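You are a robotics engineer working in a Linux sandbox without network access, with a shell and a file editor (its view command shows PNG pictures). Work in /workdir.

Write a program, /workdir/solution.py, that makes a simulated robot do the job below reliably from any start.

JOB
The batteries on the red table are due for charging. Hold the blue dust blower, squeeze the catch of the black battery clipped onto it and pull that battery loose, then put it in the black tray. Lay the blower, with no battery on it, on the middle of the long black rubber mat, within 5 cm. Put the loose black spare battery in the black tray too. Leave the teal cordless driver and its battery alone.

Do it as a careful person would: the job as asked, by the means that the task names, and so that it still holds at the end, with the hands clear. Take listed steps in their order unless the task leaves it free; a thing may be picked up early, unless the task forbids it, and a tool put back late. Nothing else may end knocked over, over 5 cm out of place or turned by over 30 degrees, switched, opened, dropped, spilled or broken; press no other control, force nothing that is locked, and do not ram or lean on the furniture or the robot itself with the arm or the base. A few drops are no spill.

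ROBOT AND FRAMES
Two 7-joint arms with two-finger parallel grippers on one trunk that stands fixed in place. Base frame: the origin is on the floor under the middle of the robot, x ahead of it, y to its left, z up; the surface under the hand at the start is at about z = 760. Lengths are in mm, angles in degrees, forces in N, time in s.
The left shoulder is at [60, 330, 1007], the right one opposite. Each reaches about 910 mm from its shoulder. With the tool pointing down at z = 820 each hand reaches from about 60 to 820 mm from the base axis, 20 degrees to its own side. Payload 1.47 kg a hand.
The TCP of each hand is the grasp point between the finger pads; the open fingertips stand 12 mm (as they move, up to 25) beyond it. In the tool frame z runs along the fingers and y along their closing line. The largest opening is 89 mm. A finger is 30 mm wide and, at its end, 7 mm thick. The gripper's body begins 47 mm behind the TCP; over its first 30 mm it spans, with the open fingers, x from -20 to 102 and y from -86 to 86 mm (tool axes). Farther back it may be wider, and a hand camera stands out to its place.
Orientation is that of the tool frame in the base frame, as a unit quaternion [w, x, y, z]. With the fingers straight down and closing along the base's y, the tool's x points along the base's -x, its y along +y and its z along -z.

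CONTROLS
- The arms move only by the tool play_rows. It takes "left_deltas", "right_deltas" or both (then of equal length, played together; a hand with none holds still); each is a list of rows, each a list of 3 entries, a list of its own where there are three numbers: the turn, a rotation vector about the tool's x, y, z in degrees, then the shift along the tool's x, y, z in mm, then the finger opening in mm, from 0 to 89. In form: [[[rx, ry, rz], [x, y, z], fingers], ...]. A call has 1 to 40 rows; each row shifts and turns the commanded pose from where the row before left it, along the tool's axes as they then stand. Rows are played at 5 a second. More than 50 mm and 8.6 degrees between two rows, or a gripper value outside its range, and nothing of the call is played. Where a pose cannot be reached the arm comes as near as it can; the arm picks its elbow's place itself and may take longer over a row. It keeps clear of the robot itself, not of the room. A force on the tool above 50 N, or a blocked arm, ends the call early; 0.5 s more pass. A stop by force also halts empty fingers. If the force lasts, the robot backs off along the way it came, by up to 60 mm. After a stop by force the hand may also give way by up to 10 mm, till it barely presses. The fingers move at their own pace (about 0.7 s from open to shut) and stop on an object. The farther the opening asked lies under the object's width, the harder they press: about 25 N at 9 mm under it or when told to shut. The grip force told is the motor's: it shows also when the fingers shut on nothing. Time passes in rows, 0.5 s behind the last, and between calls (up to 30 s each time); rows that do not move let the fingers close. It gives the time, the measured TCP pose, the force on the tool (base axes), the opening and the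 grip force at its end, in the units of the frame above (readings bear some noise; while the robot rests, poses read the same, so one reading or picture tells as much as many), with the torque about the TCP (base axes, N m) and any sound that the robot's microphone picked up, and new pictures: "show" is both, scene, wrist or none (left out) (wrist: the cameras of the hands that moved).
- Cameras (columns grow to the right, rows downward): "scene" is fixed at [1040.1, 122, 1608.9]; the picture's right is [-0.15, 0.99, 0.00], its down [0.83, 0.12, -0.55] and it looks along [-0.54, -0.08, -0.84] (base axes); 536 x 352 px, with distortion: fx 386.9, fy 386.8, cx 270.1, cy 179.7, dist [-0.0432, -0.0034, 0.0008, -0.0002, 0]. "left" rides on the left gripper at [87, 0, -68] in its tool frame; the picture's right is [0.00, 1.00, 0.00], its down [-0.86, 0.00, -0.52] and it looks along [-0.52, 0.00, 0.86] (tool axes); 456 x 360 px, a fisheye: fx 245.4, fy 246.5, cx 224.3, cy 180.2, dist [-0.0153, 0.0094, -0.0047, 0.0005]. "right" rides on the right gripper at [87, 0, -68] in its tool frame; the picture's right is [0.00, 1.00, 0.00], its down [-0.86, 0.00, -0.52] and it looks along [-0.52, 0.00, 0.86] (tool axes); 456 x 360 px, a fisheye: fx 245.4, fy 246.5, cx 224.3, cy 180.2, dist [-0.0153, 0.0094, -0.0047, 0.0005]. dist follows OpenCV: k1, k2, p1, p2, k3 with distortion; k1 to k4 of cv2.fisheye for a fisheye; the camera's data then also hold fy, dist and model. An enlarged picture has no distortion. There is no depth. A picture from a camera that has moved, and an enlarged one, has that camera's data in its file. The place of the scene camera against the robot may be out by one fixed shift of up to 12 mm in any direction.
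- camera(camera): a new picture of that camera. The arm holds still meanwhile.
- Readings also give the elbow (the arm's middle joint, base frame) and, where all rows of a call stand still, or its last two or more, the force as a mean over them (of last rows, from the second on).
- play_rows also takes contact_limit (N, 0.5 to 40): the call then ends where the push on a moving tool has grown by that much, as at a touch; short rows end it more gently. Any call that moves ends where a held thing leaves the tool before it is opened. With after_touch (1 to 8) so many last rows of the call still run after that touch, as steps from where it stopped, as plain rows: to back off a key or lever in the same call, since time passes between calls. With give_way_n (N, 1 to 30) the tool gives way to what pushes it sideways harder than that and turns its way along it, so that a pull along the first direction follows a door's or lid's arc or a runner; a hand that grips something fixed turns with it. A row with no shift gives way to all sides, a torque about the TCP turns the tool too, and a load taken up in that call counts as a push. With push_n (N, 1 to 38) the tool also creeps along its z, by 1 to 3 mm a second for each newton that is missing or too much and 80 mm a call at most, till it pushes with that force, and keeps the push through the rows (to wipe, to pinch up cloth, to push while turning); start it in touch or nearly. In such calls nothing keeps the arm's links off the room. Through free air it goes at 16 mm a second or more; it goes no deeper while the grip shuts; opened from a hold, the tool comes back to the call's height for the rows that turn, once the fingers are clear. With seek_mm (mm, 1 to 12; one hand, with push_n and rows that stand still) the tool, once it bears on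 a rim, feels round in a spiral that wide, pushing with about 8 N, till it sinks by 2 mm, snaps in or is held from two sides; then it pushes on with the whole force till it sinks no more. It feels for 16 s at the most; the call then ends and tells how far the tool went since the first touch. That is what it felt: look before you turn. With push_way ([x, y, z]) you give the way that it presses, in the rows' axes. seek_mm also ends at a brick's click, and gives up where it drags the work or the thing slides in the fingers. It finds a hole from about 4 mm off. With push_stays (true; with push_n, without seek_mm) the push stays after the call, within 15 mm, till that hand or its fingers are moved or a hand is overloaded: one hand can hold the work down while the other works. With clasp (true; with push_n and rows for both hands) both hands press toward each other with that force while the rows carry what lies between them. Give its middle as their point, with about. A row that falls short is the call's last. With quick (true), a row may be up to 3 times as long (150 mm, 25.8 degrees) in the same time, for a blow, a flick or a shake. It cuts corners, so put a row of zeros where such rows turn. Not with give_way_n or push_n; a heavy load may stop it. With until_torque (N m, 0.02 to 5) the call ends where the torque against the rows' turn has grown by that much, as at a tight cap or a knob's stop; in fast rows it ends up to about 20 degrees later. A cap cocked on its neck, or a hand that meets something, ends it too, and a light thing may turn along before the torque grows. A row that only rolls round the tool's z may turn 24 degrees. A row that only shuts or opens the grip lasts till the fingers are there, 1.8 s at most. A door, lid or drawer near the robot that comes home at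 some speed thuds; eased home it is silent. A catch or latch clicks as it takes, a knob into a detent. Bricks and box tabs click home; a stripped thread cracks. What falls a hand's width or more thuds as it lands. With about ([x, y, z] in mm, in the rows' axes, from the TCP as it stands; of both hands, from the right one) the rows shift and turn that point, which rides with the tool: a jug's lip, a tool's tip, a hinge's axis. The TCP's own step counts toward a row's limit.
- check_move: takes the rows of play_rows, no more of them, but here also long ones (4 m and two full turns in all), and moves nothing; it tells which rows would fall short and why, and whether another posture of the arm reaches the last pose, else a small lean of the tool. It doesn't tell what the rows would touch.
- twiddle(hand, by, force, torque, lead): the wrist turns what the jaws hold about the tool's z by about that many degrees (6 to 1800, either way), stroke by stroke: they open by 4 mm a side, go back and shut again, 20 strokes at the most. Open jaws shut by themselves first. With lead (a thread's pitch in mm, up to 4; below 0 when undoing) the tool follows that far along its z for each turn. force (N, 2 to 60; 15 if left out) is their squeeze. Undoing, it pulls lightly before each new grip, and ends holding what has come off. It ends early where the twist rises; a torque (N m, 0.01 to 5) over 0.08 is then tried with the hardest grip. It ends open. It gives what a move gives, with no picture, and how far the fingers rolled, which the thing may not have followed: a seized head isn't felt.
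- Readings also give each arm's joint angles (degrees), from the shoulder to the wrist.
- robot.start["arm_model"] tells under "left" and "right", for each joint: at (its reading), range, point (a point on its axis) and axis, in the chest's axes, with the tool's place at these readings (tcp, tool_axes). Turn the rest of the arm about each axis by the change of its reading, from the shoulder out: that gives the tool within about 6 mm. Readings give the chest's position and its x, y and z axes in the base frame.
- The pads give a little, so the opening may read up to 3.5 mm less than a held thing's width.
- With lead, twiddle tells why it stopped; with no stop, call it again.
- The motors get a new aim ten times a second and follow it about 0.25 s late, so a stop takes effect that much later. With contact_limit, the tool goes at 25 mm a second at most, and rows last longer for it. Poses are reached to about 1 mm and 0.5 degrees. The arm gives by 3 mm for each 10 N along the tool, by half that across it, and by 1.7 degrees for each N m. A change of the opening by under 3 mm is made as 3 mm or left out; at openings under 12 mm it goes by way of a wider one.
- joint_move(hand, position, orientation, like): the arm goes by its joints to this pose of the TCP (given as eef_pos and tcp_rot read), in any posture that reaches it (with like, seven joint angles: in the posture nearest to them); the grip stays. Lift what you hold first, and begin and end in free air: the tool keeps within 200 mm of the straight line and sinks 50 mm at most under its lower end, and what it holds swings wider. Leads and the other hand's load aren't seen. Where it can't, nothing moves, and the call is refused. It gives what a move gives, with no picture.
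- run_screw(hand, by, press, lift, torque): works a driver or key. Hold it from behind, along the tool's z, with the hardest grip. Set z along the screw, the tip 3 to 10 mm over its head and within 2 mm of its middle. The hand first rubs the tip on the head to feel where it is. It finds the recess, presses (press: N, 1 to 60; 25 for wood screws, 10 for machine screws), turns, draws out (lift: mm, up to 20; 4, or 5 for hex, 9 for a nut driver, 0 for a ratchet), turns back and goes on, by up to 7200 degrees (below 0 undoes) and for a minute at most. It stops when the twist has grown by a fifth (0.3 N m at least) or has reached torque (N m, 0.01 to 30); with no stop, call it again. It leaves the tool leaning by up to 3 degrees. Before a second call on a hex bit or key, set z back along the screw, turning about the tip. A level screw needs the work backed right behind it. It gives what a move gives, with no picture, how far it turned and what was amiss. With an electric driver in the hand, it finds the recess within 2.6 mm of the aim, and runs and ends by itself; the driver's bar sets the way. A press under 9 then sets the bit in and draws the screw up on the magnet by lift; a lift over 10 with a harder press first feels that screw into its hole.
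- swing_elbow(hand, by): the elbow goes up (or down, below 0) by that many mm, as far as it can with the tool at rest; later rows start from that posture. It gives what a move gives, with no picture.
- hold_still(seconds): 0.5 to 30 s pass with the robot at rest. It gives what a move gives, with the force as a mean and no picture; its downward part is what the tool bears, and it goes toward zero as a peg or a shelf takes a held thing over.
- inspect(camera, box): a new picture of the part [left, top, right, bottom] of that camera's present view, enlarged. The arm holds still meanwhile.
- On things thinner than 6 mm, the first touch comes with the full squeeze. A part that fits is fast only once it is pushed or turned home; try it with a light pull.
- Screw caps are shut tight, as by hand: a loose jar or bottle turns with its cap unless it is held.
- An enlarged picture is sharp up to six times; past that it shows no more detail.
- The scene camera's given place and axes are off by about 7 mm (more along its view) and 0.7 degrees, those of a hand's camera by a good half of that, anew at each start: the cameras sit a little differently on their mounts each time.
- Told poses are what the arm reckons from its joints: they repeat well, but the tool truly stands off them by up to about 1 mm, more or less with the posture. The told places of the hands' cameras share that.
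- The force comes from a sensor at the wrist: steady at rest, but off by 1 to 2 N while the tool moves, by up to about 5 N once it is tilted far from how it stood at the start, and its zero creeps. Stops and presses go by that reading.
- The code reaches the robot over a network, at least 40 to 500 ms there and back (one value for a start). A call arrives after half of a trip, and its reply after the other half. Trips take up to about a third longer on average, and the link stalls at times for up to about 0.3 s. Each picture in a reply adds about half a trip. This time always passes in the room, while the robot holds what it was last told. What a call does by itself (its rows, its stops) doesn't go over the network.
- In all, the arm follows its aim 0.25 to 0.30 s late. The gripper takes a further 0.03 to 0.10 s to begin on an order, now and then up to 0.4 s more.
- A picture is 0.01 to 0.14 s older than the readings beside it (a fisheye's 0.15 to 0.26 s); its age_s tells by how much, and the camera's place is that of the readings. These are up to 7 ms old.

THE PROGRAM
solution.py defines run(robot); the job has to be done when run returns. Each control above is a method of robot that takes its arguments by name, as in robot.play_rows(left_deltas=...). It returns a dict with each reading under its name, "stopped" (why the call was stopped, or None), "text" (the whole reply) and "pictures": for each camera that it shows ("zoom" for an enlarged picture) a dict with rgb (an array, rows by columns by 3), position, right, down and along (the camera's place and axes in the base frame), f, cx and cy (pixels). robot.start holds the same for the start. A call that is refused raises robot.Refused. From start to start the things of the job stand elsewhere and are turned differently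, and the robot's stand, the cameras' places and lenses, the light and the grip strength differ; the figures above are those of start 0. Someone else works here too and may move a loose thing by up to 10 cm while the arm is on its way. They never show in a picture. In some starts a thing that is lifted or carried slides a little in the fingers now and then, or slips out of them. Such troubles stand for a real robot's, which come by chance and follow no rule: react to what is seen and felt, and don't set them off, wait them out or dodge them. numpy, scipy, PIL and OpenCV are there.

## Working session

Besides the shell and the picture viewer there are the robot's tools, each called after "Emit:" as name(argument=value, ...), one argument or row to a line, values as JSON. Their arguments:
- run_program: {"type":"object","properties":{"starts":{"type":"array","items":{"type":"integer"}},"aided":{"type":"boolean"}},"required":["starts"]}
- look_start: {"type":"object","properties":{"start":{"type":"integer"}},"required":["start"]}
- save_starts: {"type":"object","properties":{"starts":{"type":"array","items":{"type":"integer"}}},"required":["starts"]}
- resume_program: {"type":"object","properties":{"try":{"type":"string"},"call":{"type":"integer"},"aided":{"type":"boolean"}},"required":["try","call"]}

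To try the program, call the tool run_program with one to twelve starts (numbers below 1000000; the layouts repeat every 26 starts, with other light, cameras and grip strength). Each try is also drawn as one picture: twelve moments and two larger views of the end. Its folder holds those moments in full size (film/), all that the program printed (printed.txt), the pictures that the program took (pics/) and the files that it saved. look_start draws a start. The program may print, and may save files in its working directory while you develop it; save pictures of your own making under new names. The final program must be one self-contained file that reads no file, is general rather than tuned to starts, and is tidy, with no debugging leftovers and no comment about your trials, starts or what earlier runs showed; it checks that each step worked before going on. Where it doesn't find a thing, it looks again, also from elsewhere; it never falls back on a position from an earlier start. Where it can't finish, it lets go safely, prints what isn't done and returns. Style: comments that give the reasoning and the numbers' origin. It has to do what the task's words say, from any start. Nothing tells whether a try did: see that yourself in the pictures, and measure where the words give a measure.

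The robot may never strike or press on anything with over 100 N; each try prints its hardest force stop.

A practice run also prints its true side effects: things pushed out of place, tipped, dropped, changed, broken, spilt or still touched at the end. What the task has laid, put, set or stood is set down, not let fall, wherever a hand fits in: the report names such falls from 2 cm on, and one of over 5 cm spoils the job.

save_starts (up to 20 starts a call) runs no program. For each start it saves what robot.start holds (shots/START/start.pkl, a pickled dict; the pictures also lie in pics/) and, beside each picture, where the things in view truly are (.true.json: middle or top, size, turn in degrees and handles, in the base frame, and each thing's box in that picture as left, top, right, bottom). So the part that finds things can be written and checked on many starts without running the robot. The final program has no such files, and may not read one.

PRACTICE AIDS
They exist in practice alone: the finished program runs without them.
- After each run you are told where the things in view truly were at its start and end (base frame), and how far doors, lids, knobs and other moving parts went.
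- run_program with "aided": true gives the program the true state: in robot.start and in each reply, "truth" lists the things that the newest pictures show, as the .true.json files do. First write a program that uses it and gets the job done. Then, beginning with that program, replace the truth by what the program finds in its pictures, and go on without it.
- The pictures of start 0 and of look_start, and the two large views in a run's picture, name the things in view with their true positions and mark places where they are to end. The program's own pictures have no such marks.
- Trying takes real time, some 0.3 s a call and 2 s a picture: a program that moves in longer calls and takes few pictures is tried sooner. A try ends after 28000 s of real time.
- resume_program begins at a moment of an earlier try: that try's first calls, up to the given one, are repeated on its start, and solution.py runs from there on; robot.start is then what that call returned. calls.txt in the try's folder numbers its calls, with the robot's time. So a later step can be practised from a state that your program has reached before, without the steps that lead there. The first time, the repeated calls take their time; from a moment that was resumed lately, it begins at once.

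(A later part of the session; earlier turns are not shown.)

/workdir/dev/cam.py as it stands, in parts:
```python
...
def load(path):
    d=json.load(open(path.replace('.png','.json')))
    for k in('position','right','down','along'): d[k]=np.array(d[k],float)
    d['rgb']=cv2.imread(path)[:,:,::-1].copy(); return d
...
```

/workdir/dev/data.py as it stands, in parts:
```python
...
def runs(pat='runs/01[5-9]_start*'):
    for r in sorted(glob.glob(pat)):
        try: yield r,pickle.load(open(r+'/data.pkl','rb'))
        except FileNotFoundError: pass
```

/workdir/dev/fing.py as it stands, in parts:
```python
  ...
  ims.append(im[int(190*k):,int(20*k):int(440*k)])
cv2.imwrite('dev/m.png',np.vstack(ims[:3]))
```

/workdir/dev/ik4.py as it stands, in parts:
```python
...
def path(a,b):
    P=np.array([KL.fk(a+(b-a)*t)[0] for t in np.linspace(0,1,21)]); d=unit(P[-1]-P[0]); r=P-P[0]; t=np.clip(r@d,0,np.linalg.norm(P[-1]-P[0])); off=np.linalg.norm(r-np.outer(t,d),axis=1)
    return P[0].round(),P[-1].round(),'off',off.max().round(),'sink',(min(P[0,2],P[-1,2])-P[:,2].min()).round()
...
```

```bash
cd /workdir; ls; ls dev runs | head -150; cat dev/lib0.py
```

```text
dev
pics
runs
shots
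solution.py
start0
dev:
a1.py
cam.py
data.py
e1.py
e2.py
e3.py
e4.py
e5.py
e6.py
e7.py
e8.py
e9.py
fing.py
grid.py
ik1.py
ik2.py
ik3.py
ik4.py
l2.py
lib0.py
list.py
m.png
mont.py
sheet.py
sheet0.png
sheet12.png
sheet18.png
sheet24.png
sheet6.png
stats.py
tmpl.py
top.npy
wire.py

runs:
003_start14
003_start22
003_start4
003_start9
004_start1
005_start4
006_start4
007_start4
008_start4
009_start4
010_start4
011_start4
012_start4
013_start4
014_start4
015_start0
015_start1
016_start10
016_start12
016_start13
016_start2
016_start3
016_start5
016_start6
016_start7
016_start8
016_start9
017_start11
017_start14
017_start15
017_start16
017_start17
017_start18
017_start19
017_start20
017_start21
017_start22
017_start25
017_start4
import numpy as np, cv2, math
from scipy.spatial.transform import Rotation as Rot
def unit(v):
    v=np.asarray(v,float); return v/np.linalg.norm(v)
def frame(z,x):
    z=unit(z); x=np.asarray(x,float); x=unit(x-z*(x@z)); return np.column_stack([x,np.cross(z,x),z])
def quat(R):
    q=Rot.from_matrix(R).as_quat(); return [float(q[3]),*map(float,q[:3])]
def rz(a): return Rot.from_euler('z',a,degrees=True).as_matrix()
CAM=np.array([87.,0,-68]); CAMZ=unit([-0.5182,0,0.8553]); CAMD=unit([-0.8553,0,-0.5182])
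def cam_pose(pos,target,down):
    """tool pose with the camera at pos looking at target, picture's down toward `down`"""
    a=unit(np.array(target,float)-pos); d=np.asarray(down,float); d=unit(d-a*(d@a)); r=np.cross(d,a)
    Rc=np.column_stack([r,d,a]); Tc=np.column_stack([[0,1,0],CAMD,CAMZ])
    R=Rc@Tc.T
    return np.array(pos,float)-R@CAM,R
class Bot:
    def __init__(s,robot):
        s.r=robot; s.o=robot.start; s.grip={h:89. for h in('left','right')}
        s.T={}; s.take(robot.start)
        for h in s.grip:
            if s.o[h+'_grasp_force']>5: s.grip[h]=0.
            else: s.grip[h]=min(89.,s.o[h+'_finger_gap']+.3)
    def take(s,o):
        if 'left_eef_pos' in o: s.o=o
        for t in o.get('truth') or []:
            if 'centre' in t: s.T[t['name']]=t
        return o
    def pose(s,h):
        q=s.o[h+'_tcp_rot']; return np.array(s.o[h+'_eef_pos'],float),Rot.from_quat([*q[1:],q[0]]).as_matrix()
    def rows(s,h,way,g,step=40,turn=7):
        p0,R0=s.pose(h); rows=[]
        for p1,R1 in way:
            p1=np.asarray(p1,float); rv=Rot.from_matrix(R0.T@R1).as_rotvec()
            n=max(1,math.ceil(np.linalg.norm(p1-p0)/step),math.ceil(np.degrees(np.linalg.norm(rv))/turn))
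            for i in range(n):
                Ri=R0@Rot.from_rotvec(rv*i/n).as_matrix()
                rows.append([np.degrees(rv/n).tolist(),(Ri.T@(p1-p0)/n).tolist(),float(g)])
            p0,R0=p1,R1
        return rows
    def go(s,h,p,R=None,g=None,step=40,turn=7,tag='',**kw):
        if g is not None: s.grip[h]=g
        if R is None: R=s.pose(h)[1]
        rows=s.rows(h,[(p,R)],s.grip[h],step,turn)
        for i in range(0,len(rows),40):
            o=s.take(s.r.play_rows(**{h+'_deltas':rows[i:i+40]},**kw))
            if o['stopped']: break
        s.log(h,tag,p,R); return o
    def fingers(s,h,g,n=1,**kw):
        s.grip[h]=g
        o=s.take(s.r.play_rows(**{h+'_deltas':[[[0,0,0],[0,0,0],g]]*n},**kw)); s.log(h,'grip'); return o
    def log(s,h,tag,p=None,R=None):
        o=s.o; P,Q=s.pose(h)
        e='' if p is None else f'err {np.round(P-p,1)} {np.degrees(Rot.from_matrix(Q.T@R).magnitude()):.1f}deg'
        print(f"{tag} {h} t={o['clock']} {P} {e} F={o[h+'_ft_force']} T={o[h+'_torque']} gap={o[h+'_finger_gap']} gf={o[h+'_grasp_force']}")
def spin(b,h,deg):
    n=math.ceil(abs(deg)/20)
    b.take(b.r.play_rows(**{h+'_deltas':[[[0,0,-deg/n],[0,0,0],b.grip[h]]]*n}))
def still(b,h,tag='still'):
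    b.take(b.r.hold_still(seconds=.5)); b.log(h,tag)
def tell(b,*names):
    b.take(b.r.camera(camera='scene'))
    for n in names or('dust blower','blower battery pack'):
        t=b.T.get(n,{}); print('   ',n,t.get('centre'),t.get('yaw'),t.get('tilt'),t.get('now'))
class Kin:
    def __init__(s,start,h):
        m=start['arm_model'][h]; C=np.array(start['chest axes'],float).T; c=np.array(start['chest position'],float)
        s.at=np.array(m['at']); s.rng=np.array(m['range']); s.pt=np.array(m['point'])@C.T+c; s.ax=np.array(m['axis'])@C.T
        s.ax/=np.linalg.norm(s.ax,axis=1)[:,None]
        s.tcp=C@m['tcp']+c; s.R=C@np.array(m['tool_axes']).T
    def fk(s,q):
        Rs=Rot.from_rotvec(s.ax*np.radians(np.asarray(q)-s.at)[:,None]).as_matrix()
        R=np.eye(3); t=np.zeros(3); P=[];A=[]
        for i in range(7):
            P.append(R@s.pt[i]+t); A.append(R@s.ax[i])
            t=t+R@(s.pt[i]-Rs[i]@s.pt[i]); R=R@Rs[i]
        return R@s.tcp+t,R@s.R,np.array(P),np.array(A)
    def ik(s,p,R,q0,pref=None,it=80):
        q=np.array(q0,float); pref=q.copy() if pref is None else np.array(pref,float)
        for k in range(it):
            t,Q,P,A=s.fk(q)
            e=np.r_[(p-t)/300,Rot.from_matrix(R@Q.T).as_rotvec()]
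            J=np.vstack([np.cross(A,t-P).T/300,A.T])
            Ji=J.T@np.linalg.inv(J@J.T+1e-3*np.eye(6))
            d=Ji@e
            if k<it-15: d=d+.2*(np.eye(7)-Ji@J)@np.radians(pref-q)
            d*=min(1,.3/(np.abs(d).max()+1e-9))
            q=np.clip(q+np.degrees(d),s.rng[:,0]+3,s.rng[:,1]-3)
        t,Q,P,A=s.fk(q)
        return q,np.linalg.norm(p-t),np.degrees(Rot.from_matrix(R@Q.T).magnitude()),P
def posture(b,h,p,R,pref=None):
    K=Kin(b.r.start if 'arm_model' in b.r.start else b.m,h); best=None
    side=1 if h=='left' else -1
    az=math.degrees(math.atan2(p[1]-330*side,p[0]-60))
    for j7 in(-120,0,120):
        q0=np.array([-az*side,10,0,90,0,90,j7]) if pref is None else np.array([*pref[:6],j7])
        q,e,a,P=K.ik(np.array(p,float),R,q0)
        c=e+3*a+abs(q[6])/100+np.abs(q[:6]-q0[:6]).sum()/100
        if best is None or c<best[0]: best=(c,q,e,a,P)
    return best[1:]
def jgo(b,h,p,R,pref=None):
    q,e,a,P=posture(b,h,p,R,pref); print('ik',q.round(),round(e,1),round(a,1))
    o=b.take(b.r.joint_move(hand=h,position=[float(x) for x in p],orientation=quat(R),like=q.tolist())); b.log(h,'jgo',p,R); print('   ',o[h+'_joint angles'],o[h+'_elbow'])
def zoom(b,h,P,r):
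    c=b.r.camera(camera=h)['pictures'][h]
    d=np.array(P,float)-c['position']; x,y,z=d@c['right'],d@c['down'],d@c['along']
    t=np.arctan2(np.hypot(x,y),z)/np.hypot(x,y); u=c['cx']+c['f']*x*t; v=c['cy']+c['f']*y*t; k=r*c['f']/np.linalg.norm(d)
    b.r.inspect(camera=h,box=[int(max(0,u-k*1.27)),int(max(0,v-k)),int(min(455,u+k*1.27)),int(min(359,v+k))])
def jq(b,h,p,R,q0):
    K=Kin(b.r.start,h); q,e,a,P=K.ik(np.array(p,float),R,q0); print('ik',q.round(),round(e,1),round(a,1))
    o=b.take(b.r.joint_move(hand=h,position=[float(x) for x in p],orientation=quat(R),like=q.tolist())); b.log(h,'jgo',p,R); print('   ',o[h+'_joint angles'],o[h+'_elbow'])
```

```bash
cd /workdir; cat dev/a1.py; cat dev/data.py dev/cam.py dev/mont.py
```

```text
import pickle
Z=np.array([0,0,1.]); X=np.array([1.,0,0]); Yb=np.array([0,1.,0])
TILT=12; LEAN=30
class A(Bot):
    def __init__(s,robot):
        s.n=0; s.data=[]; s.hist={}
        super().__init__(robot); s.K={h:Kin(robot.start,h) for h in('left','right')}
    def take(s,o):
        super().take(o)
        if o.get('stopped'): print('  STOP:',o['stopped'][:110])
        if 'sound' in o and o['sound']: print('  SOUND',o['sound'])
        for t in o.get('truth') or []:
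            if 'size' in t and 'centre' in t:
                k=(t['centre'],t['yaw'],t['tilt']); old=s.hist.get(t['name'])
                if old is None or np.abs(np.array(old[0])-k[0]).max()>1.5 or abs(old[1]-k[1])>1.5 or old[2]!=k[2]:
                    if t['name']!='axial fan': print('    truth',t['name'],*k)
                    s.hist[t['name']]=k
        return o
    def look(s,h,tag):
        o=s.take(s.r.camera(camera=h)); s.data.append(dict(tag=tag,hand=h,pic=o['pictures'][h],truth=dict(s.T),seen=[t['name'] for t in o['truth']],read={k:v for k,v in s.o.items() if k.startswith(('left','right'))}))
    def jump(s,h,p,R,seeds):
        best=None
        for q0 in seeds:
            q,e,a,P=s.K[h].ik(np.array(p,float),R,q0); c=e+3*a+abs(q[6])/100+np.abs(q[:6]-q0[:6]).sum()/100
            if best is None or c<best[0]: best=(c,q,e,a)
        print('ik',best[1].round(),round(best[2],1))
        s.take(s.r.joint_move(hand=h,position=[float(x) for x in p],orientation=quat(R),like=best[1].tolist())); s.log(h,'jump',p,R)
    def blower(s):
        t=s.T['dust blower']; a=t['yaw']+90; d=np.array(t['centre'])+rz(a)@[43.5,-28.6,0]; d[2]=0; return d,a
    def catch(s): print('   catch',s.T['blower battery pack release catch']['now'], 'spare catch',s.T.get('spare battery pack release catch',{}).get('now'))
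DOWN={'left':[np.array([20,10,0,90,0,90,j]) for j in(-120,0,120)],'right':[np.array([20,10,0,90,0,90,j]) for j in(-120,0,120)]}
LEVEL=[np.array([12,25,25,130,-135,84,65])]
RS=frame(-Z,Yb)
def level(az):
    z=rz(az)@X; return frame(z,np.cross(z,Z))
def carry_blower(b,p1,R1):
    p,R=b.pose('left'); p[2]=885
    b.go('left',p+Z*14,R,step=4,tag='lift')
    o=b.go('left',p1+Z*14,R1,step=10,turn=2,tag='carry'); b.look('left','carried')
    b.go('left',p1,R1,step=2,contact_limit=12,tag='lower'); still(b,'left')
    for k in range(4):
        if b.o['left_ft_force'][2]>-2.5: break
        b.take(b.r.play_rows(left_deltas=[[[0,0,0],(R1.T@Z*-1).tolist(),0]])); b.log('left','settle')
def to_tray(b,slot,name):
    p,R=b.pose('right'); t=b.T['ticket tray']; c=np.array(t['centre']); c[2]=0
    g=c+rz(t['yaw']+90)@[slot,0,0]
    off=p-np.array(b.T[name]['centre']); 
    turn=(90-math.degrees(math.atan2(R[1,0],R[0,0]))+180)%360-180
    turn=float(np.clip(turn,-60,60)); R1=rz(turn)@R; off=rz(turn)@off
    b.go('right',np.r_[(g+off)[:2],max(p[2],930)],R1,step=25,tag='over tray'); b.look('right','over tray')
    t=b.T['ticket tray']; c=np.array(t['centre']); c[2]=0; g=c+rz(t['yaw']+90)@[slot,0,0]
    b.go('right',g+off+Z*(780+45),R1,step=25,tag='near'); b.look('right','near tray')
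    b.go('right',g+off+Z*(780+15),R1,step=15,contact_limit=4,tag='near')
    b.go('right',g+off+Z*(780-6),R1,step=2,contact_limit=3,tag='touch')
    b.fingers('right',min(89,b.o['right_finger_gap']+20))
    p,R=b.pose('right'); b.go('right',p+Z*60,R,step=15,tag='up'); b.go('right',p+Z*200,R,g=89,tag='up'); b.look('right','placed')
def hand_cloud(g):
    h=g/2; B=[((-15,15),(h,h+8),(-20,18)),((-12,12),(h,h+16),(-35,-20)),((-10,10),(h,h+32),(-48,-35)),((-10,10),(h,h+44),(-75,-48)),((-25,25),(0,50),(-145,-42)),((-57,-25),(0,18),(-115,-77)),((25,108),(0,22),(-92,-52)),((-40,40),(0,50),(-250,-145))]
    P=np.vstack([np.stack(np.meshgrid(*[np.linspace(a,c,int((c-a)/14)+2) for a,c in bx]),-1).reshape(-1,3) for bx in B])
    return np.vstack([P,P*[1,-1,1]])
def job(b):
    b.jump('right',[500,-60,1150],RS,DOWN['right']); b.jump('left',[560,250,1150],RS,DOWN['left'])
    b.look('left','survey'); b.look('right','survey')
    b.go('right',[450,-200,1150],RS)
    d,a=b.blower(); R=level(a+22)
    b.jump('left',d-R[:,2]*190+Z*1080,R,LEVEL); b.look('left','high')
    for k in range(3):
        d,a=b.blower(); R=level(a+22)
        b.go('left',d-R[:,2]*170+Z*885,R,g=89,tag='front'); b.look('left','front')
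        if np.linalg.norm(b.blower()[0]-d)<5: break
        b.go('left',b.pose('left')[0]+Z*150,R)
    b.go('left',d-R[:,2]*110+Z*885,R,g=70,tag='front2'); b.look('left','front2')
    d,a=b.blower(); R=level(a+22)
    b.go('left',d-R[:,2]*75+Z*885,R,contact_limit=3,step=10,tag='in')
    b.go('left',d-R[:,2]*55+Z*885,R,contact_limit=3,step=2,tag='neck')
    p=b.pose('left')[0]-R[:,2]*3; p[2]=885; b.go('left',p,R); print('radius',np.linalg.norm((d-p)[:2]))
    b.fingers('left',0,2); b.look('left','pinched')
    m=b.T['rubber bench mat']; G=np.array(m['centre']); G[2]=0; M=rz(m['yaw']+90)
    R1=level(8); w=G+M@[-45,-35,0]
    carry_blower(b,w-R1[:,2]*66+Z*885,R1)
    def squeeze():
        d,a=b.blower(); Af=rz(a); U,V,_=Af.T; c=d+Af@[12,-7,0]
        th=np.radians(TILT); f=np.radians(LEAN)
        Y=U*np.cos(th)-Z*np.sin(th); z=-Z*np.cos(th)-U*np.sin(th); z=z*np.cos(f)+V*np.sin(f)
        R=frame(z,V); corner=c+Af@[36,-10*LEAN/30 if LEAN<15 else -6,913]
        if LEAN<15: corner=c+Af@[36,-13,913]
        return corner+R[:,0]*15-Y*35.5-z*18,R
    P,R=squeeze()
    b.jump('right',P-R[:,2]*200+Z*30,R,[np.array([20,20,10,90,40,55,-70])]); b.look('right','b200')
    P,R=squeeze(); b.go('right',P-R[:,2]*110,R); b.look('right','b110')
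    P,R=squeeze(); b.go('right',P-R[:,2]*50,R); b.look('right','b50')
    b.go('right',P-R[:,2]*10,R,step=10,contact_limit=4)
    b.go('right',P,R,step=3,contact_limit=4,tag='at'); b.look('right','b0')
    b.fingers('right',0,2); b.log('left','   '); b.look('right','squeezed'); b.catch()
    P=b.pose('right')[0]
    for k in range(8):
        b.take(b.r.play_rows(right_deltas=[[[0,0,0],(R.T@Z*1.5).tolist(),0]]*2)); b.log('right','pull'); b.log('left','   ')
        if k>3 and abs(b.o['right_ft_force'][2])<3: break
    b.go('right',P+Z*50,R,step=5,contact_limit=20,tag='out'); b.look('right','pulled'); b.catch()
    if b.T['blower battery pack']['centre'][2]<960: return
    to_tray(b,-55,'blower battery pack')
    b.jump('right',[500,-60,1150],RS,DOWN['right']); b.look('right','survey2')
    m=b.T['rubber bench mat']; G=np.array(m['centre']); G[2]=0
    d,a=b.blower(); p,R=b.pose('left'); g=G+rz(a)@[22,-14,0]
    carry_blower(b,np.r_[(p+g-d)[:2],885],R)
    b.fingers('left',89); p,R=b.pose('left'); b.go('left',p-R[:,2]*70,R,step=15,tag='back'); b.go('left',p-R[:,2]*70+Z*220,R,tag='up')
    b.jump('left',[560,250,1150],RS,DOWN['left']); b.look('left','survey3'); b.go('left',[450,380,1150],RS)
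    for k in range(3):
        t=b.T['spare battery pack']; c=np.array(t['centre']); c[2]=0; best=None; d,a=b.blower()
        tr=b.T['ticket tray']; L=np.array(b.T['rubber bench mat']['centre'])+[235,-120,0]
        for flip in(0,180,90,270):
            for lean in(0,15,30,45,-15,-30):
                x=rz(t['yaw']+90+flip)@X; z=-Z*math.cos(math.radians(lean))+x*math.sin(math.radians(lean)); R=frame(z,x)
                P=c+Z*(792); W=np.vstack([hand_cloud(72 if flip%180==0 else 89)@R.T+P-z*h for h in(0,40,80,120)])
                cl=np.maximum(np.linalg.norm((W-d)[:,:2],axis=1)-64,W[:,2]-909).min()
                cl=min(cl,np.maximum(np.linalg.norm((W-L)[:,:2],axis=1)-33,W[:,2]-845).min())
                q=(W-tr['centre'])@rz(tr['yaw']+90); cl=min(cl,np.maximum(np.maximum(abs(q[:,0])-130,abs(q[:,1])-95),W[:,2]-795).min())
                for q0 in DOWN['right']:
                    q,e,a,_=b.K['right'].ik(P-z*60+Z*20,R,q0); cost=5*e+a+max(0,55-q[3])+abs(lean)/3+abs(q[6])/20+5*max(0,15-cl)+(flip%180)/3
                    if best is None or cost<best[0]: best=(cost,P,R,q,(lean,flip,cl))
        _,P,R,q,lean=best; print('lean',lean,_); gg=72 if lean[1]%180==0 else 89
        if k: b.go('right',b.pose('right')[0]+Z*100)
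        b.jump('right',P-R[:,2]*200-unit((P-[60,-330,0])*[1,1,0])*50+Z*30,R,[q]); b.look('right','s260')
        b.go('right',P-R[:,2]*120,R,g=gg,tag='above'); b.look('right','s120')
        if np.linalg.norm((np.array(b.T['spare battery pack']['centre'])-c)[:2])>5: continue
        b.go('right',P-R[:,2]*50,R,g=gg,tag='above'); b.look('right','s50')
        if np.linalg.norm((np.array(b.T['spare battery pack']['centre'])-c)[:2])<5: break
    b.go('right',P,R,step=6,contact_limit=3,tag='down'); b.fingers('right',0,2)
    b.go('right',P+Z*60,R,step=10,tag='lift'); b.look('right','slift'); b.catch()
    to_tray(b,55,'spare battery pack')
    b.jump('right',[500,-60,1150],RS,DOWN['right']); b.look('right','final')
def run(robot):
    import sys; out=sys.stdout; sys.stdout=open('log.txt','w'); b=A(robot)
    try: job(b)
    except Exception as e: print('EXC',repr(e)); print('EXC',repr(e),file=out)
    finally: sys.stdout.close(); sys.stdout=out; pickle.dump(b.data,open('data.pkl','wb'))
import pickle,glob,numpy as np
def runs(pat='runs/01[5-9]_start*'):
    for r in sorted(glob.glob(pat)):
        try: yield r,pickle.load(open(r+'/data.pkl','rb'))
        except FileNotFoundError: pass
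import json,cv2,numpy as np
def load(path):
    d=json.load(open(path.replace('.png','.json')))
    for k in('position','right','down','along'): d[k]=np.array(d[k],float)
    d['rgb']=cv2.imread(path)[:,:,::-1].copy(); return d
def project(c,P):
    P=np.asarray(P,float)-c['position']; x,y,z=P@c['right'],P@c['down'],P@c['along']
    k=c.get('dist')
    if c.get('model')=='fisheye':
        r=np.hypot(x,y)+1e-9; t=np.arctan2(r,z); t2=t*t
        s=t*(1+t2*(k[0]+t2*(k[1]+t2*(k[2]+t2*k[3]))))/r; x,y=x*s,y*s
    else:
        x,y=x/z,y/z
        if k is not None:
            r2=x*x+y*y; s=1+r2*(k[0]+r2*(k[1]+r2*k[4]))
            x,y=x*s+2*k[2]*x*y+k[3]*(r2+2*x*x),y*s+k[2]*(r2+2*y*y)+2*k[3]*x*y
    return np.stack([c['cx']+c['f']*x,c['cy']+c.get('fy',c['f'])*y],-1)
import sys,cv2,numpy as np
# usage: mont.py out cols scale files...
out,cols,sc=sys.argv[1],int(sys.argv[2]),float(sys.argv[3])
ims=[]
for f in sys.argv[4:]:
    im=cv2.resize(cv2.imread(f),None,fx=sc,fy=sc,interpolation=cv2.INTER_CUBIC if sc>1 else cv2.INTER_AREA)
    cv2.putText(im,f.replace('runs/','').replace('pics/','')[-34:],(3,14),0,0.45,(0,255,255),1); ims.append(im)
h=max(i.shape[0] for i in ims); w=max(i.shape[1] for i in ims)
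rows=(len(ims)+cols-1)//cols
M=np.zeros((rows*h,cols*w,3),np.uint8)
for k,i in enumerate(ims): M[k//cols*h:k//cols*h+i.shape[0],k%cols*w:k%cols*w+i.shape[1]]=i
cv2.imwrite(out,M)
```

```bash
cd /workdir; cat > dev/show.py <<'E'
import sys,cv2,numpy as np
sys.path.insert(0,'dev')
from data import runs
pat,tags=sys.argv[1],sys.argv[2].split(',')
cols=int(sys.argv[3]) if len(sys.argv)>3 else 3
ims=[]
for r,D in runs(pat):
    for d in D:
        if d['hand'][0]+':'+d['tag'] in tags:
            im=np.ascontiguousarray(d['pic']['rgb'][:,:,::-1]); cv2.putText(im,r[5:]+' '+d['hand'][0]+':'+d['tag'],(3,14),0,.45,(0,255,255),1); ims.append(im)
h,w=ims[0].shape[:2]; M=np.zeros(((len(ims)+cols-1)//cols*h,cols*w,3),np.uint8)
for k,i in enumerate(ims): M[k//cols*h:k//cols*h+h,k%cols*w:k%cols*w+w]=i
cv2.imwrite('dev/m.png',M)
E
python dev/show.py 'runs/016_start5' 'l:survey,r:survey,l:high,l:front,l:front2,l:pinched,r:b200,r:b110,r:b50,r:b0,r:pulled,r:over tray,r:survey2,l:survey3,r:s260,r:s120,r:s50,r:slift,r:placed,r:final' 4
```

```text
(no output)
```

View /workdir/dev/m.png

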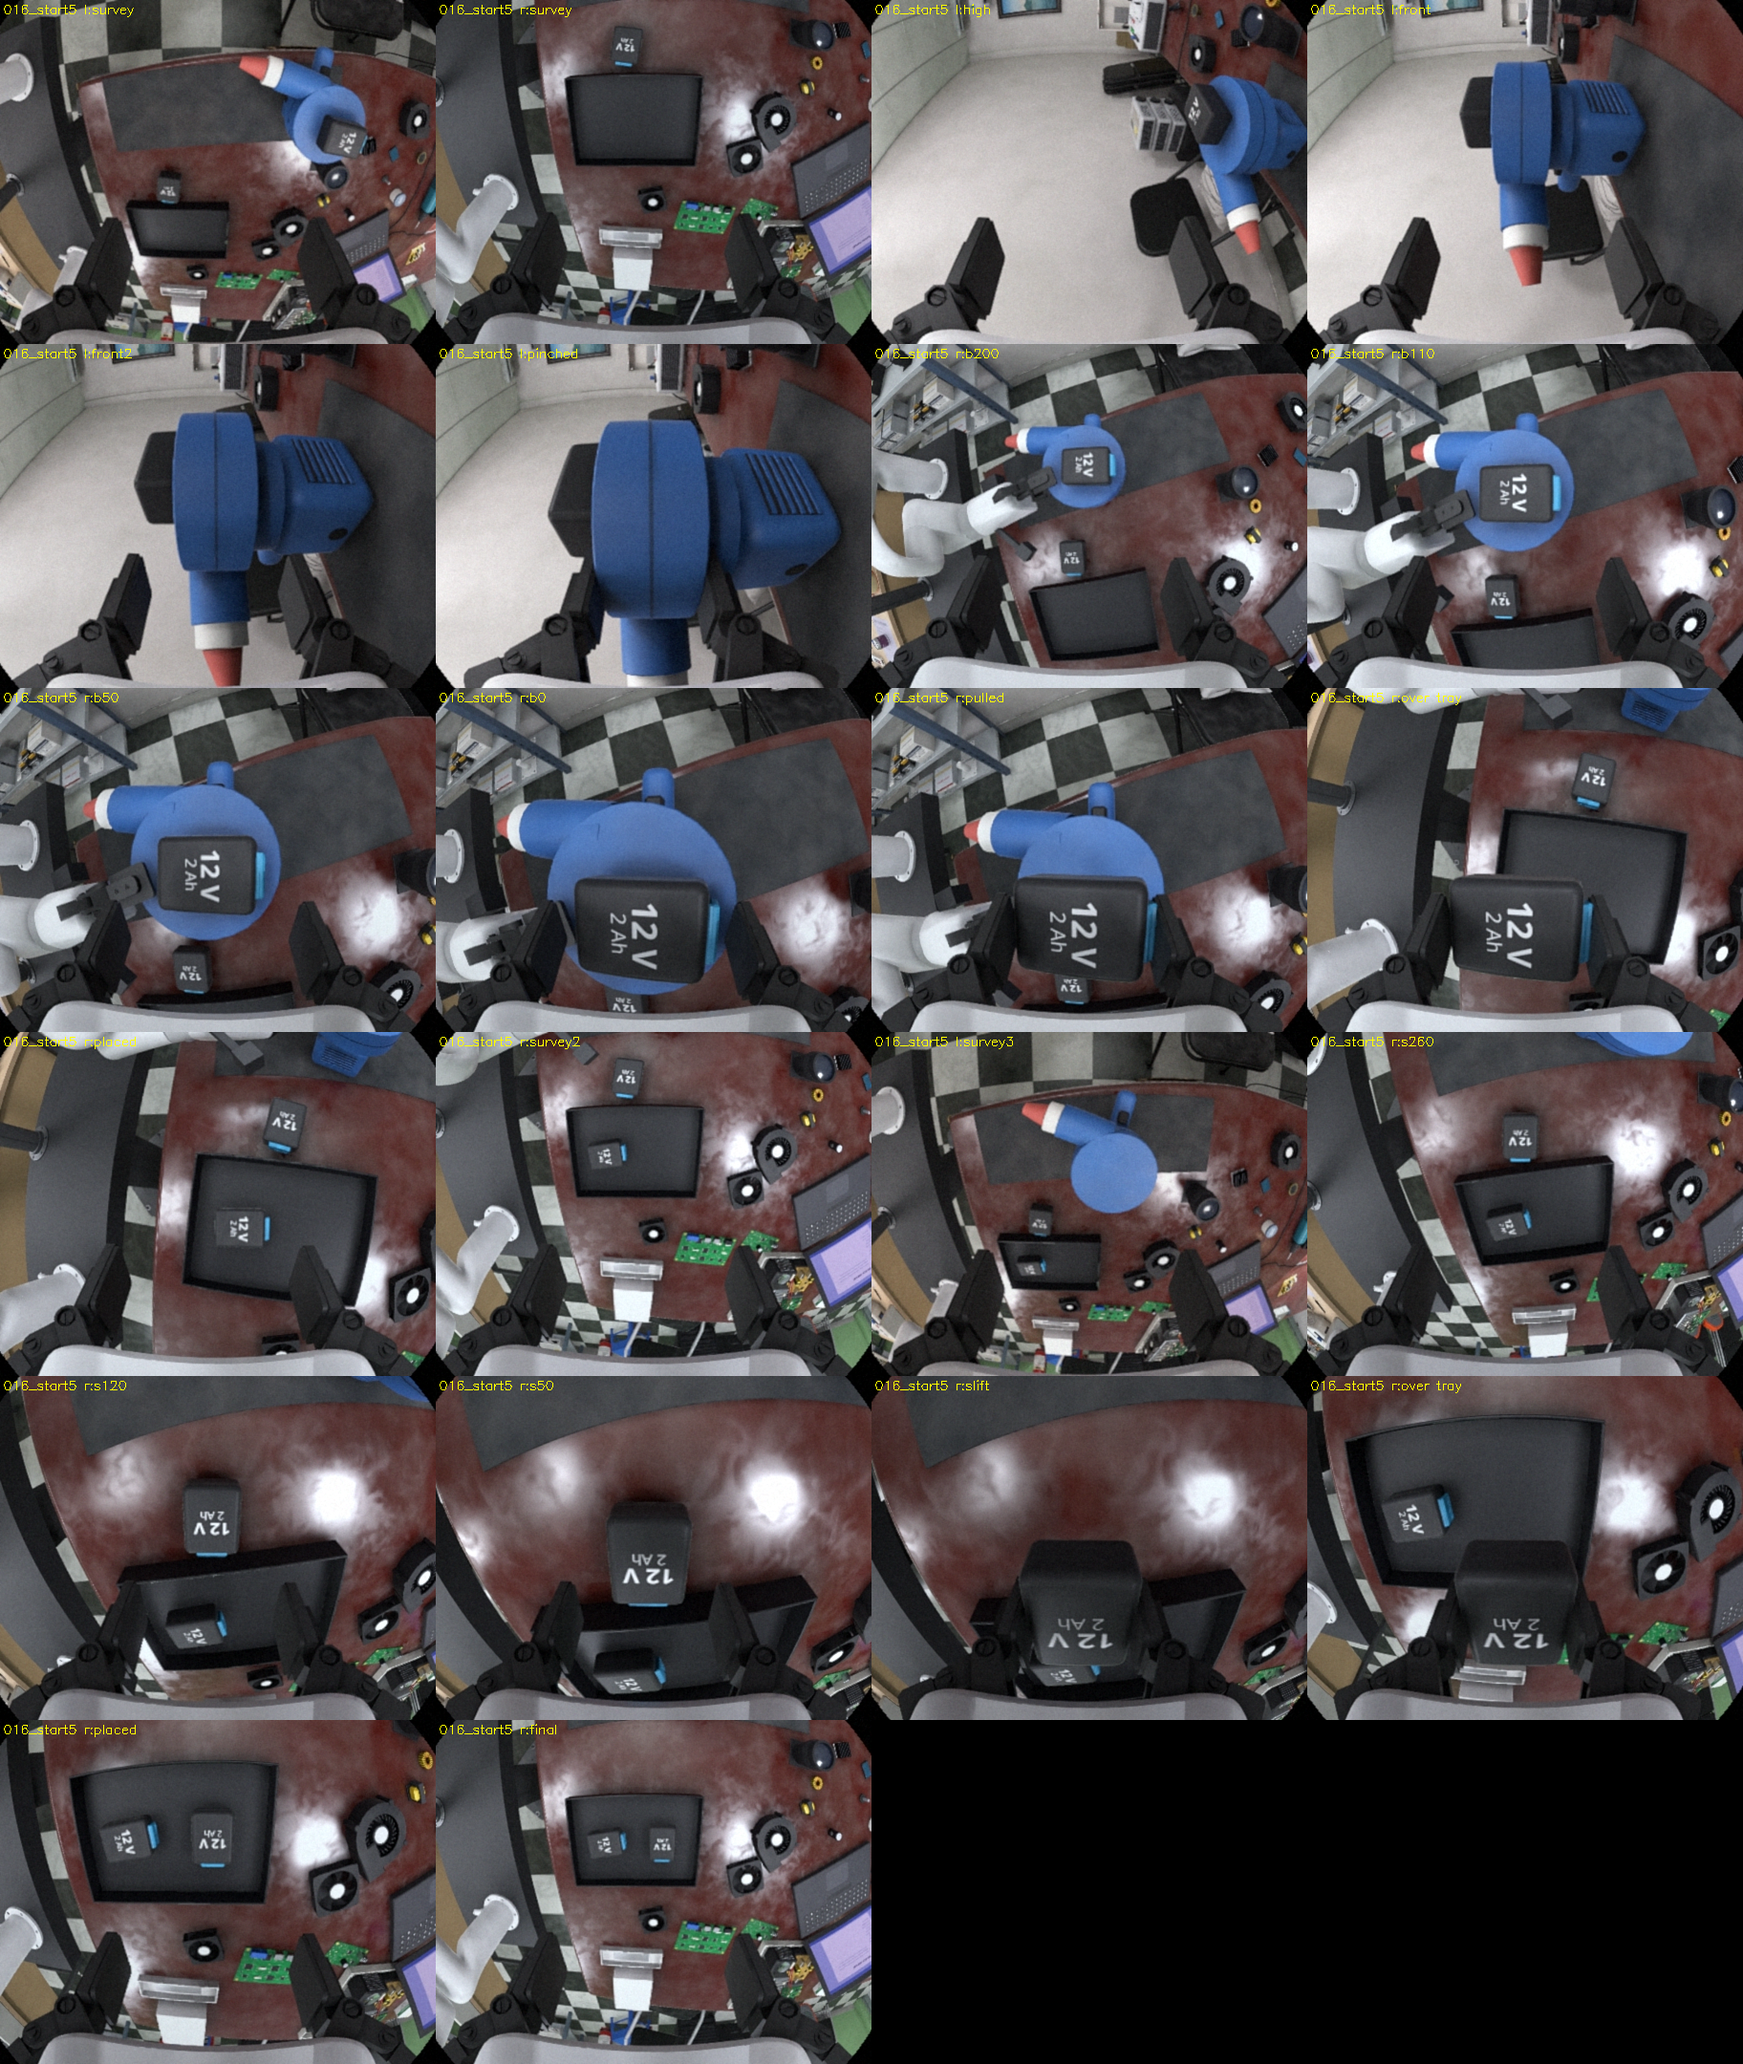

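```bash
cd /workdir; python - <<'E'
import sys; sys.path.insert(0,'dev')
from data import runs
import numpy as np
first=True
for r,D in runs():
    T=D[1]['truth']
    if first:
        for k,t in T.items(): print(k,{a:b for a,b in t.items() if a not in('name','box','boxes')})
        first=False
    m=np.array(T['rubber bench mat']['centre'])
    print(r[5:],m, [(k[:22],(np.array(t['centre'])-m).round().tolist(),t.get('yaw')) for k,t in T.items() if 'driver' in k and 'catch' not in k and 'trigger' not in k])
E
```

```text
dust blower {'centre': [700.0, 214.0, 836.0], 'size': [184.0, 216.0, 147.0], 'yaw': -98.0, 'tilt': 0, 'foot_top_z': [763.0, 910.0]}
blower battery pack {'centre': [750.0, 171.0, 926.0], 'size': [52.0, 68.0, 34.0], 'yaw': -98.0, 'tilt': 0, 'foot_top_z': [909.0, 943.0]}
rubber bench mat {'centre': [585.0, 165.0, 761.0], 'size': [170.0, 500.0, 3.0], 'yaw': -86.0, 'tilt': 0, 'foot_top_z': [760.0, 763.0]}
spare battery pack {'centre': [623.0, -22.0, 777.0], 'size': [52.0, 68.0, 34.0], 'yaw': -6.0, 'tilt': 0, 'foot_top_z': [760.0, 794.0]}
ticket tray {'centre': [470.0, -170.0, 777.0], 'size': [190.0, 260.0, 35.0], 'yaw': -90.0, 'tilt': 0, 'foot_top_z': [760.0, 795.0]}
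spare battery pack release catch {'centre': [627.0, 14.0, 778.0], 'handles': [[627.0, 17.0, 773.0]], 'moves': 'turns', 'axis': [-0.99, 0.11, 0.0], 'pivot': [627.0, 12.0, 787.0], 'now': -0.0, 'shut_open': [0.0, 14.0]}
dust blower trigger {'centre': [750.0, 254.0, 836.0], 'handles': [[750.0, 254.0, 841.0]], 'moves': 'slides', 'axis': [0.0, 0.0, -1.0], 'now': -0.0, 'shut_open': [0.0, 5.0]}
blower battery pack release catch {'centre': [787.0, 166.0, 927.0], 'handles': [[789.0, 166.0, 922.0]], 'moves': 'turns', 'axis': [0.14, 0.99, 0.0], 'pivot': [784.0, 167.0, 936.0], 'now': -0.0, 'shut_open': [0.0, 14.0]}
axial fan {'centre': [510.0, -370.0, 771.0], 'size': [60.0, 60.0, 22.0], 'yaw': -75.0, 'tilt': 0, 'foot_top_z': [760.0, 782.0]}
015_start0 [585. 165. 761.] []
015_start1 [535. 165. 761.] []
016_start10 [585. 165. 761.] []
016_start12 [585. 165. 761.] []
016_start13 [635. 215. 761.] []
016_start2 [585. 165. 761.] []
016_start3 [535. 115. 761.] []
016_start5 [585. 215. 761.] []
016_start6 [585. 215. 761.] []
016_start7 [635. 165. 761.] []
016_start8 [585. 115. 761.] []
016_start9 [535. 165. 761.] []
017_start11 [585. 165. 761.] []
017_start14 [585. 215. 761.] []
017_start15 [535. 165. 761.] []
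017_start16 [585. 115. 761.] []
017_start17 [585. 215. 761.] []
017_start18 [535. 115. 761.] []
017_start19 [535. 165. 761.] []
017_start20 [585. 165. 761.] []
017_start21 [585. 115. 761.] []
017_start22 [585. 115. 761.] []
017_start25 [635. 215. 761.] []
017_start4 [535. 165. 761.] []
```

View /workdir/start0/pics/000_scene.png

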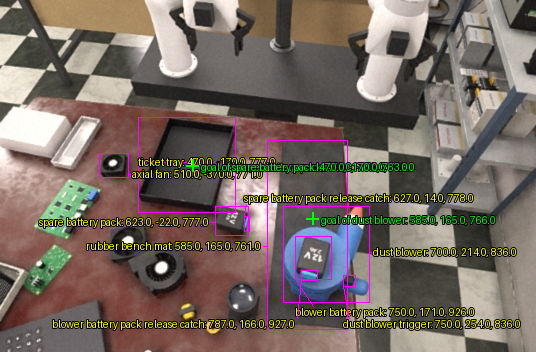

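```bash
cd /workdir; cat dev/fing.py | head -50; cat dev/tmpl.py; grep -n -i -A4 'STOP: .*held\|left the tool' runs/017_start22/log.txt | cut -c1-220; python - <<'E'
import sys; sys.path.insert(0,'dev')
from data import runs
import numpy as np, cv2
for r,D in runs():
    print(r[5:],[(d['tag'],d['truth']['blower battery pack']['tilt']) for d in D if d['tag'] in('pulled','near tray')][:2],end='; ')
t=np.load('dev/top.npy'); print(t.shape,t.dtype,t.min(),t.max())
cv2.imwrite('dev/m.png',np.clip(t[...,::-1] if t.ndim==3 else t,0,255).astype(np.uint8))
E
python -c "import cv2,scipy,numpy,sys; print(cv2.__version__,scipy.__version__,numpy.__version__,sys.version)"
```

```text
import sys; sys.path.insert(0,'dev')
from data import *; from cam import project; from lib0 import *; import cv2
ims=[]
for r,D in runs():
  if not r.endswith(('t0','t6','t20','t25')): continue
  L=[d for d in D if d['hand']=='right' and d['read']['right_finger_gap']>88 and d['tag'] in('survey','b200','b110','placed','survey2','final')]
  m=np.median([d['pic']['rgb'] for d in L],0).astype(np.uint8); d=L[0]
  q=d['read']['right_tcp_rot']; R=Rot.from_quat([*q[1:],q[0]]).as_matrix(); p=np.array(d['read']['right_eef_pos'])
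  k=3.5; im=cv2.resize(np.clip((m/255.)**.6*255,0,255).astype(np.uint8)[:,:,::-1],None,fx=k,fy=k,interpolation=cv2.INTER_CUBIC)
  for s in(1,-1):
    for pl in([[15,44.4,-22],[15,44.4,12],[-15,44.4,12],[-15,44.4,-22]],[[15,44.4,12],[15,51.4,12],[15,51.4,-22]]):
      P=np.array(pl)*[1,s,1]; P=np.vstack([np.linspace(a,b,6) for a,b in zip(P,P[1:])])
      cv2.polylines(im,[np.int32((project(d['pic'],P@R.T+p)+.5)*k-.5)],False,(0,255,255),1)
  ims.append(im[int(190*k):,int(20*k):int(440*k)])
cv2.imwrite('dev/m.png',np.vstack(ims[:3]))
import sys; sys.path.insert(0,'dev')
from data import *; from cam import project; from lib0 import rz; import cv2
k=8; u,v=np.meshgrid(np.arange(-50*k,50*k+1)/k,np.arange(-40*k,40*k+1)/k,indexing='ij')   # rows: u, cols: v
acc=[]
for r,D in runs():
  for d in D:
    if d['tag']!='b50' or d['truth']['blower battery pack']['tilt']: continue
    t=d['truth']['blower battery pack']; c=np.array([*t['centre'][:2],943.]); a=t['yaw']+90
    for it in range(3):
        P=np.stack([u,v,0*u],-1)@rz(a).T+c; m=project(d['pic'],P).astype(np.float32)
        im=cv2.remap(d['pic']['rgb'],m[...,0],m[...,1],cv2.INTER_CUBIC).astype(np.float32)
        g=im.mean(2); 
        if not acc: break
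        ref=acc[0].mean(2); sl=np.s_[25*k:75*k,17*k:63*k]
        W=np.eye(2,3,dtype=np.float32)
        sh=cv2.matchTemplate(g,ref[sl],cv2.TM_CCOEFF_NORMED); j,i=cv2.minMaxLoc(sh)[3]
        c=c+rz(a)@[(i-25*k)/k,(j-17*k)/k,0]
    acc.append(im); print(r,(c[:2]-t['centre'][:2]).round(1))
M=np.mean(acc,0); np.save('dev/top.npy',M)
o=np.ascontiguousarray(np.clip(M*1.3,0,255).astype(np.uint8)[::-1,::-1,::-1])
for x in range(0,81,10): cv2.line(o,(x*k,0),(x*k,12),(0,255,255),1)
for x in range(0,101,10): cv2.line(o,(0,x*k),(12,x*k),(0,255,255),1)
cv2.imwrite('dev/m.png',o)
l=np.log(M+8); bg=l[...,2]-l[...,0]
print('along u',[(i/k-50,round(float(bg[i,60*k]),2)) for i in list(range(10*k,20*k,k))+list(range(80*k,90*k,k))])
print('along v',[(j/k-40,round(float(bg[30*k,j]),2)) for j in list(range(9*k,19*k,k))+list(range(62*k,72*k,k))])
114:  STOP: stopped in row 8 (right hand): the held thing left the tool; the commanded pose is now the measured one
115-    truth spare battery pack [536.0, -163.0, 795.0] 1.0 30
116-over tray right t=113.5 [ 558.1 -169.3  910.1] err [ 33.4  48.9 -19.9] 15.8deg F=[0.5, -0.1, -0.2] T=[0.05, 0.05, 0.0] gap=0.0 gf=21.1
117-near right t=115.5 [ 524.3 -218.6  844.3] err [-0.4 -0.4  0.5] 0.4deg F=[0.3, 0.6, 0.0] T=[-0.08, 0.03, 0.0] gap=0.0 gf=21.1
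118-near right t=117.7 [ 524.9 -218.3  813.6] err [ 0.2 -0.1 -0.2] 0.4deg F=[0.0, -0.2, -0.3] T=[0.02, 0.01, 0.01] gap=0.0 gf=21.2
015_start0 [('pulled', 1), ('near tray', 0)]; 015_start1 [('pulled', 0), ('near tray', 0)]; 016_start10 [('pulled', 0), ('near tray', 1)]; 016_start12 [('pulled', 1), ('near tray', 1)]; 016_start13 [('pulled', 0), ('near tray', 1)]; 016_start2 [('pulled', 1), ('near tray', 1)]; 016_start3 [('pulled', 1), ('near tray', 1)]; 016_start5 [('pulled', 0), ('near tray', 0)]; 016_start6 [('pulled', 0), ('near tray', 0)]; 016_start7 [('pulled', 0), ('near tray', 0)]; 016_start8 [('pulled', 1), ('near tray', 4)]; 016_start9 [('pulled', 0), ('near tray', 0)]; 017_start11 [('pulled', 1), ('near tray', 0)]; 017_start14 []; 017_start15 [('pulled', 0), ('near tray', 2)]; 017_start16 [('pulled', 1), ('near tray', 1)]; 017_start17 [('pulled', 0), ('near tray', 0)]; 017_start18 [('pulled', 1), ('near tray', 1)]; 017_start19 [('pulled', 1), ('near tray', 1)]; 017_start20 [('pulled', 1), ('near tray', 1)]; 017_start21 [('pulled', 0), ('near tray', 0)]; 017_start22 [('pulled', 2), ('near tray', 2)]; 017_start25 [('pulled', 1), ('near tray', 1)]; 017_start4 [('pulled', 5), ('near tray', 5)]; (801, 641, 3) float32 22.222221 246.05556
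4.12.0 1.16.1 2.3.5 3.13.15 (main, Aug  5 2026, 12:25:43) [GCC 15.3.0]
```

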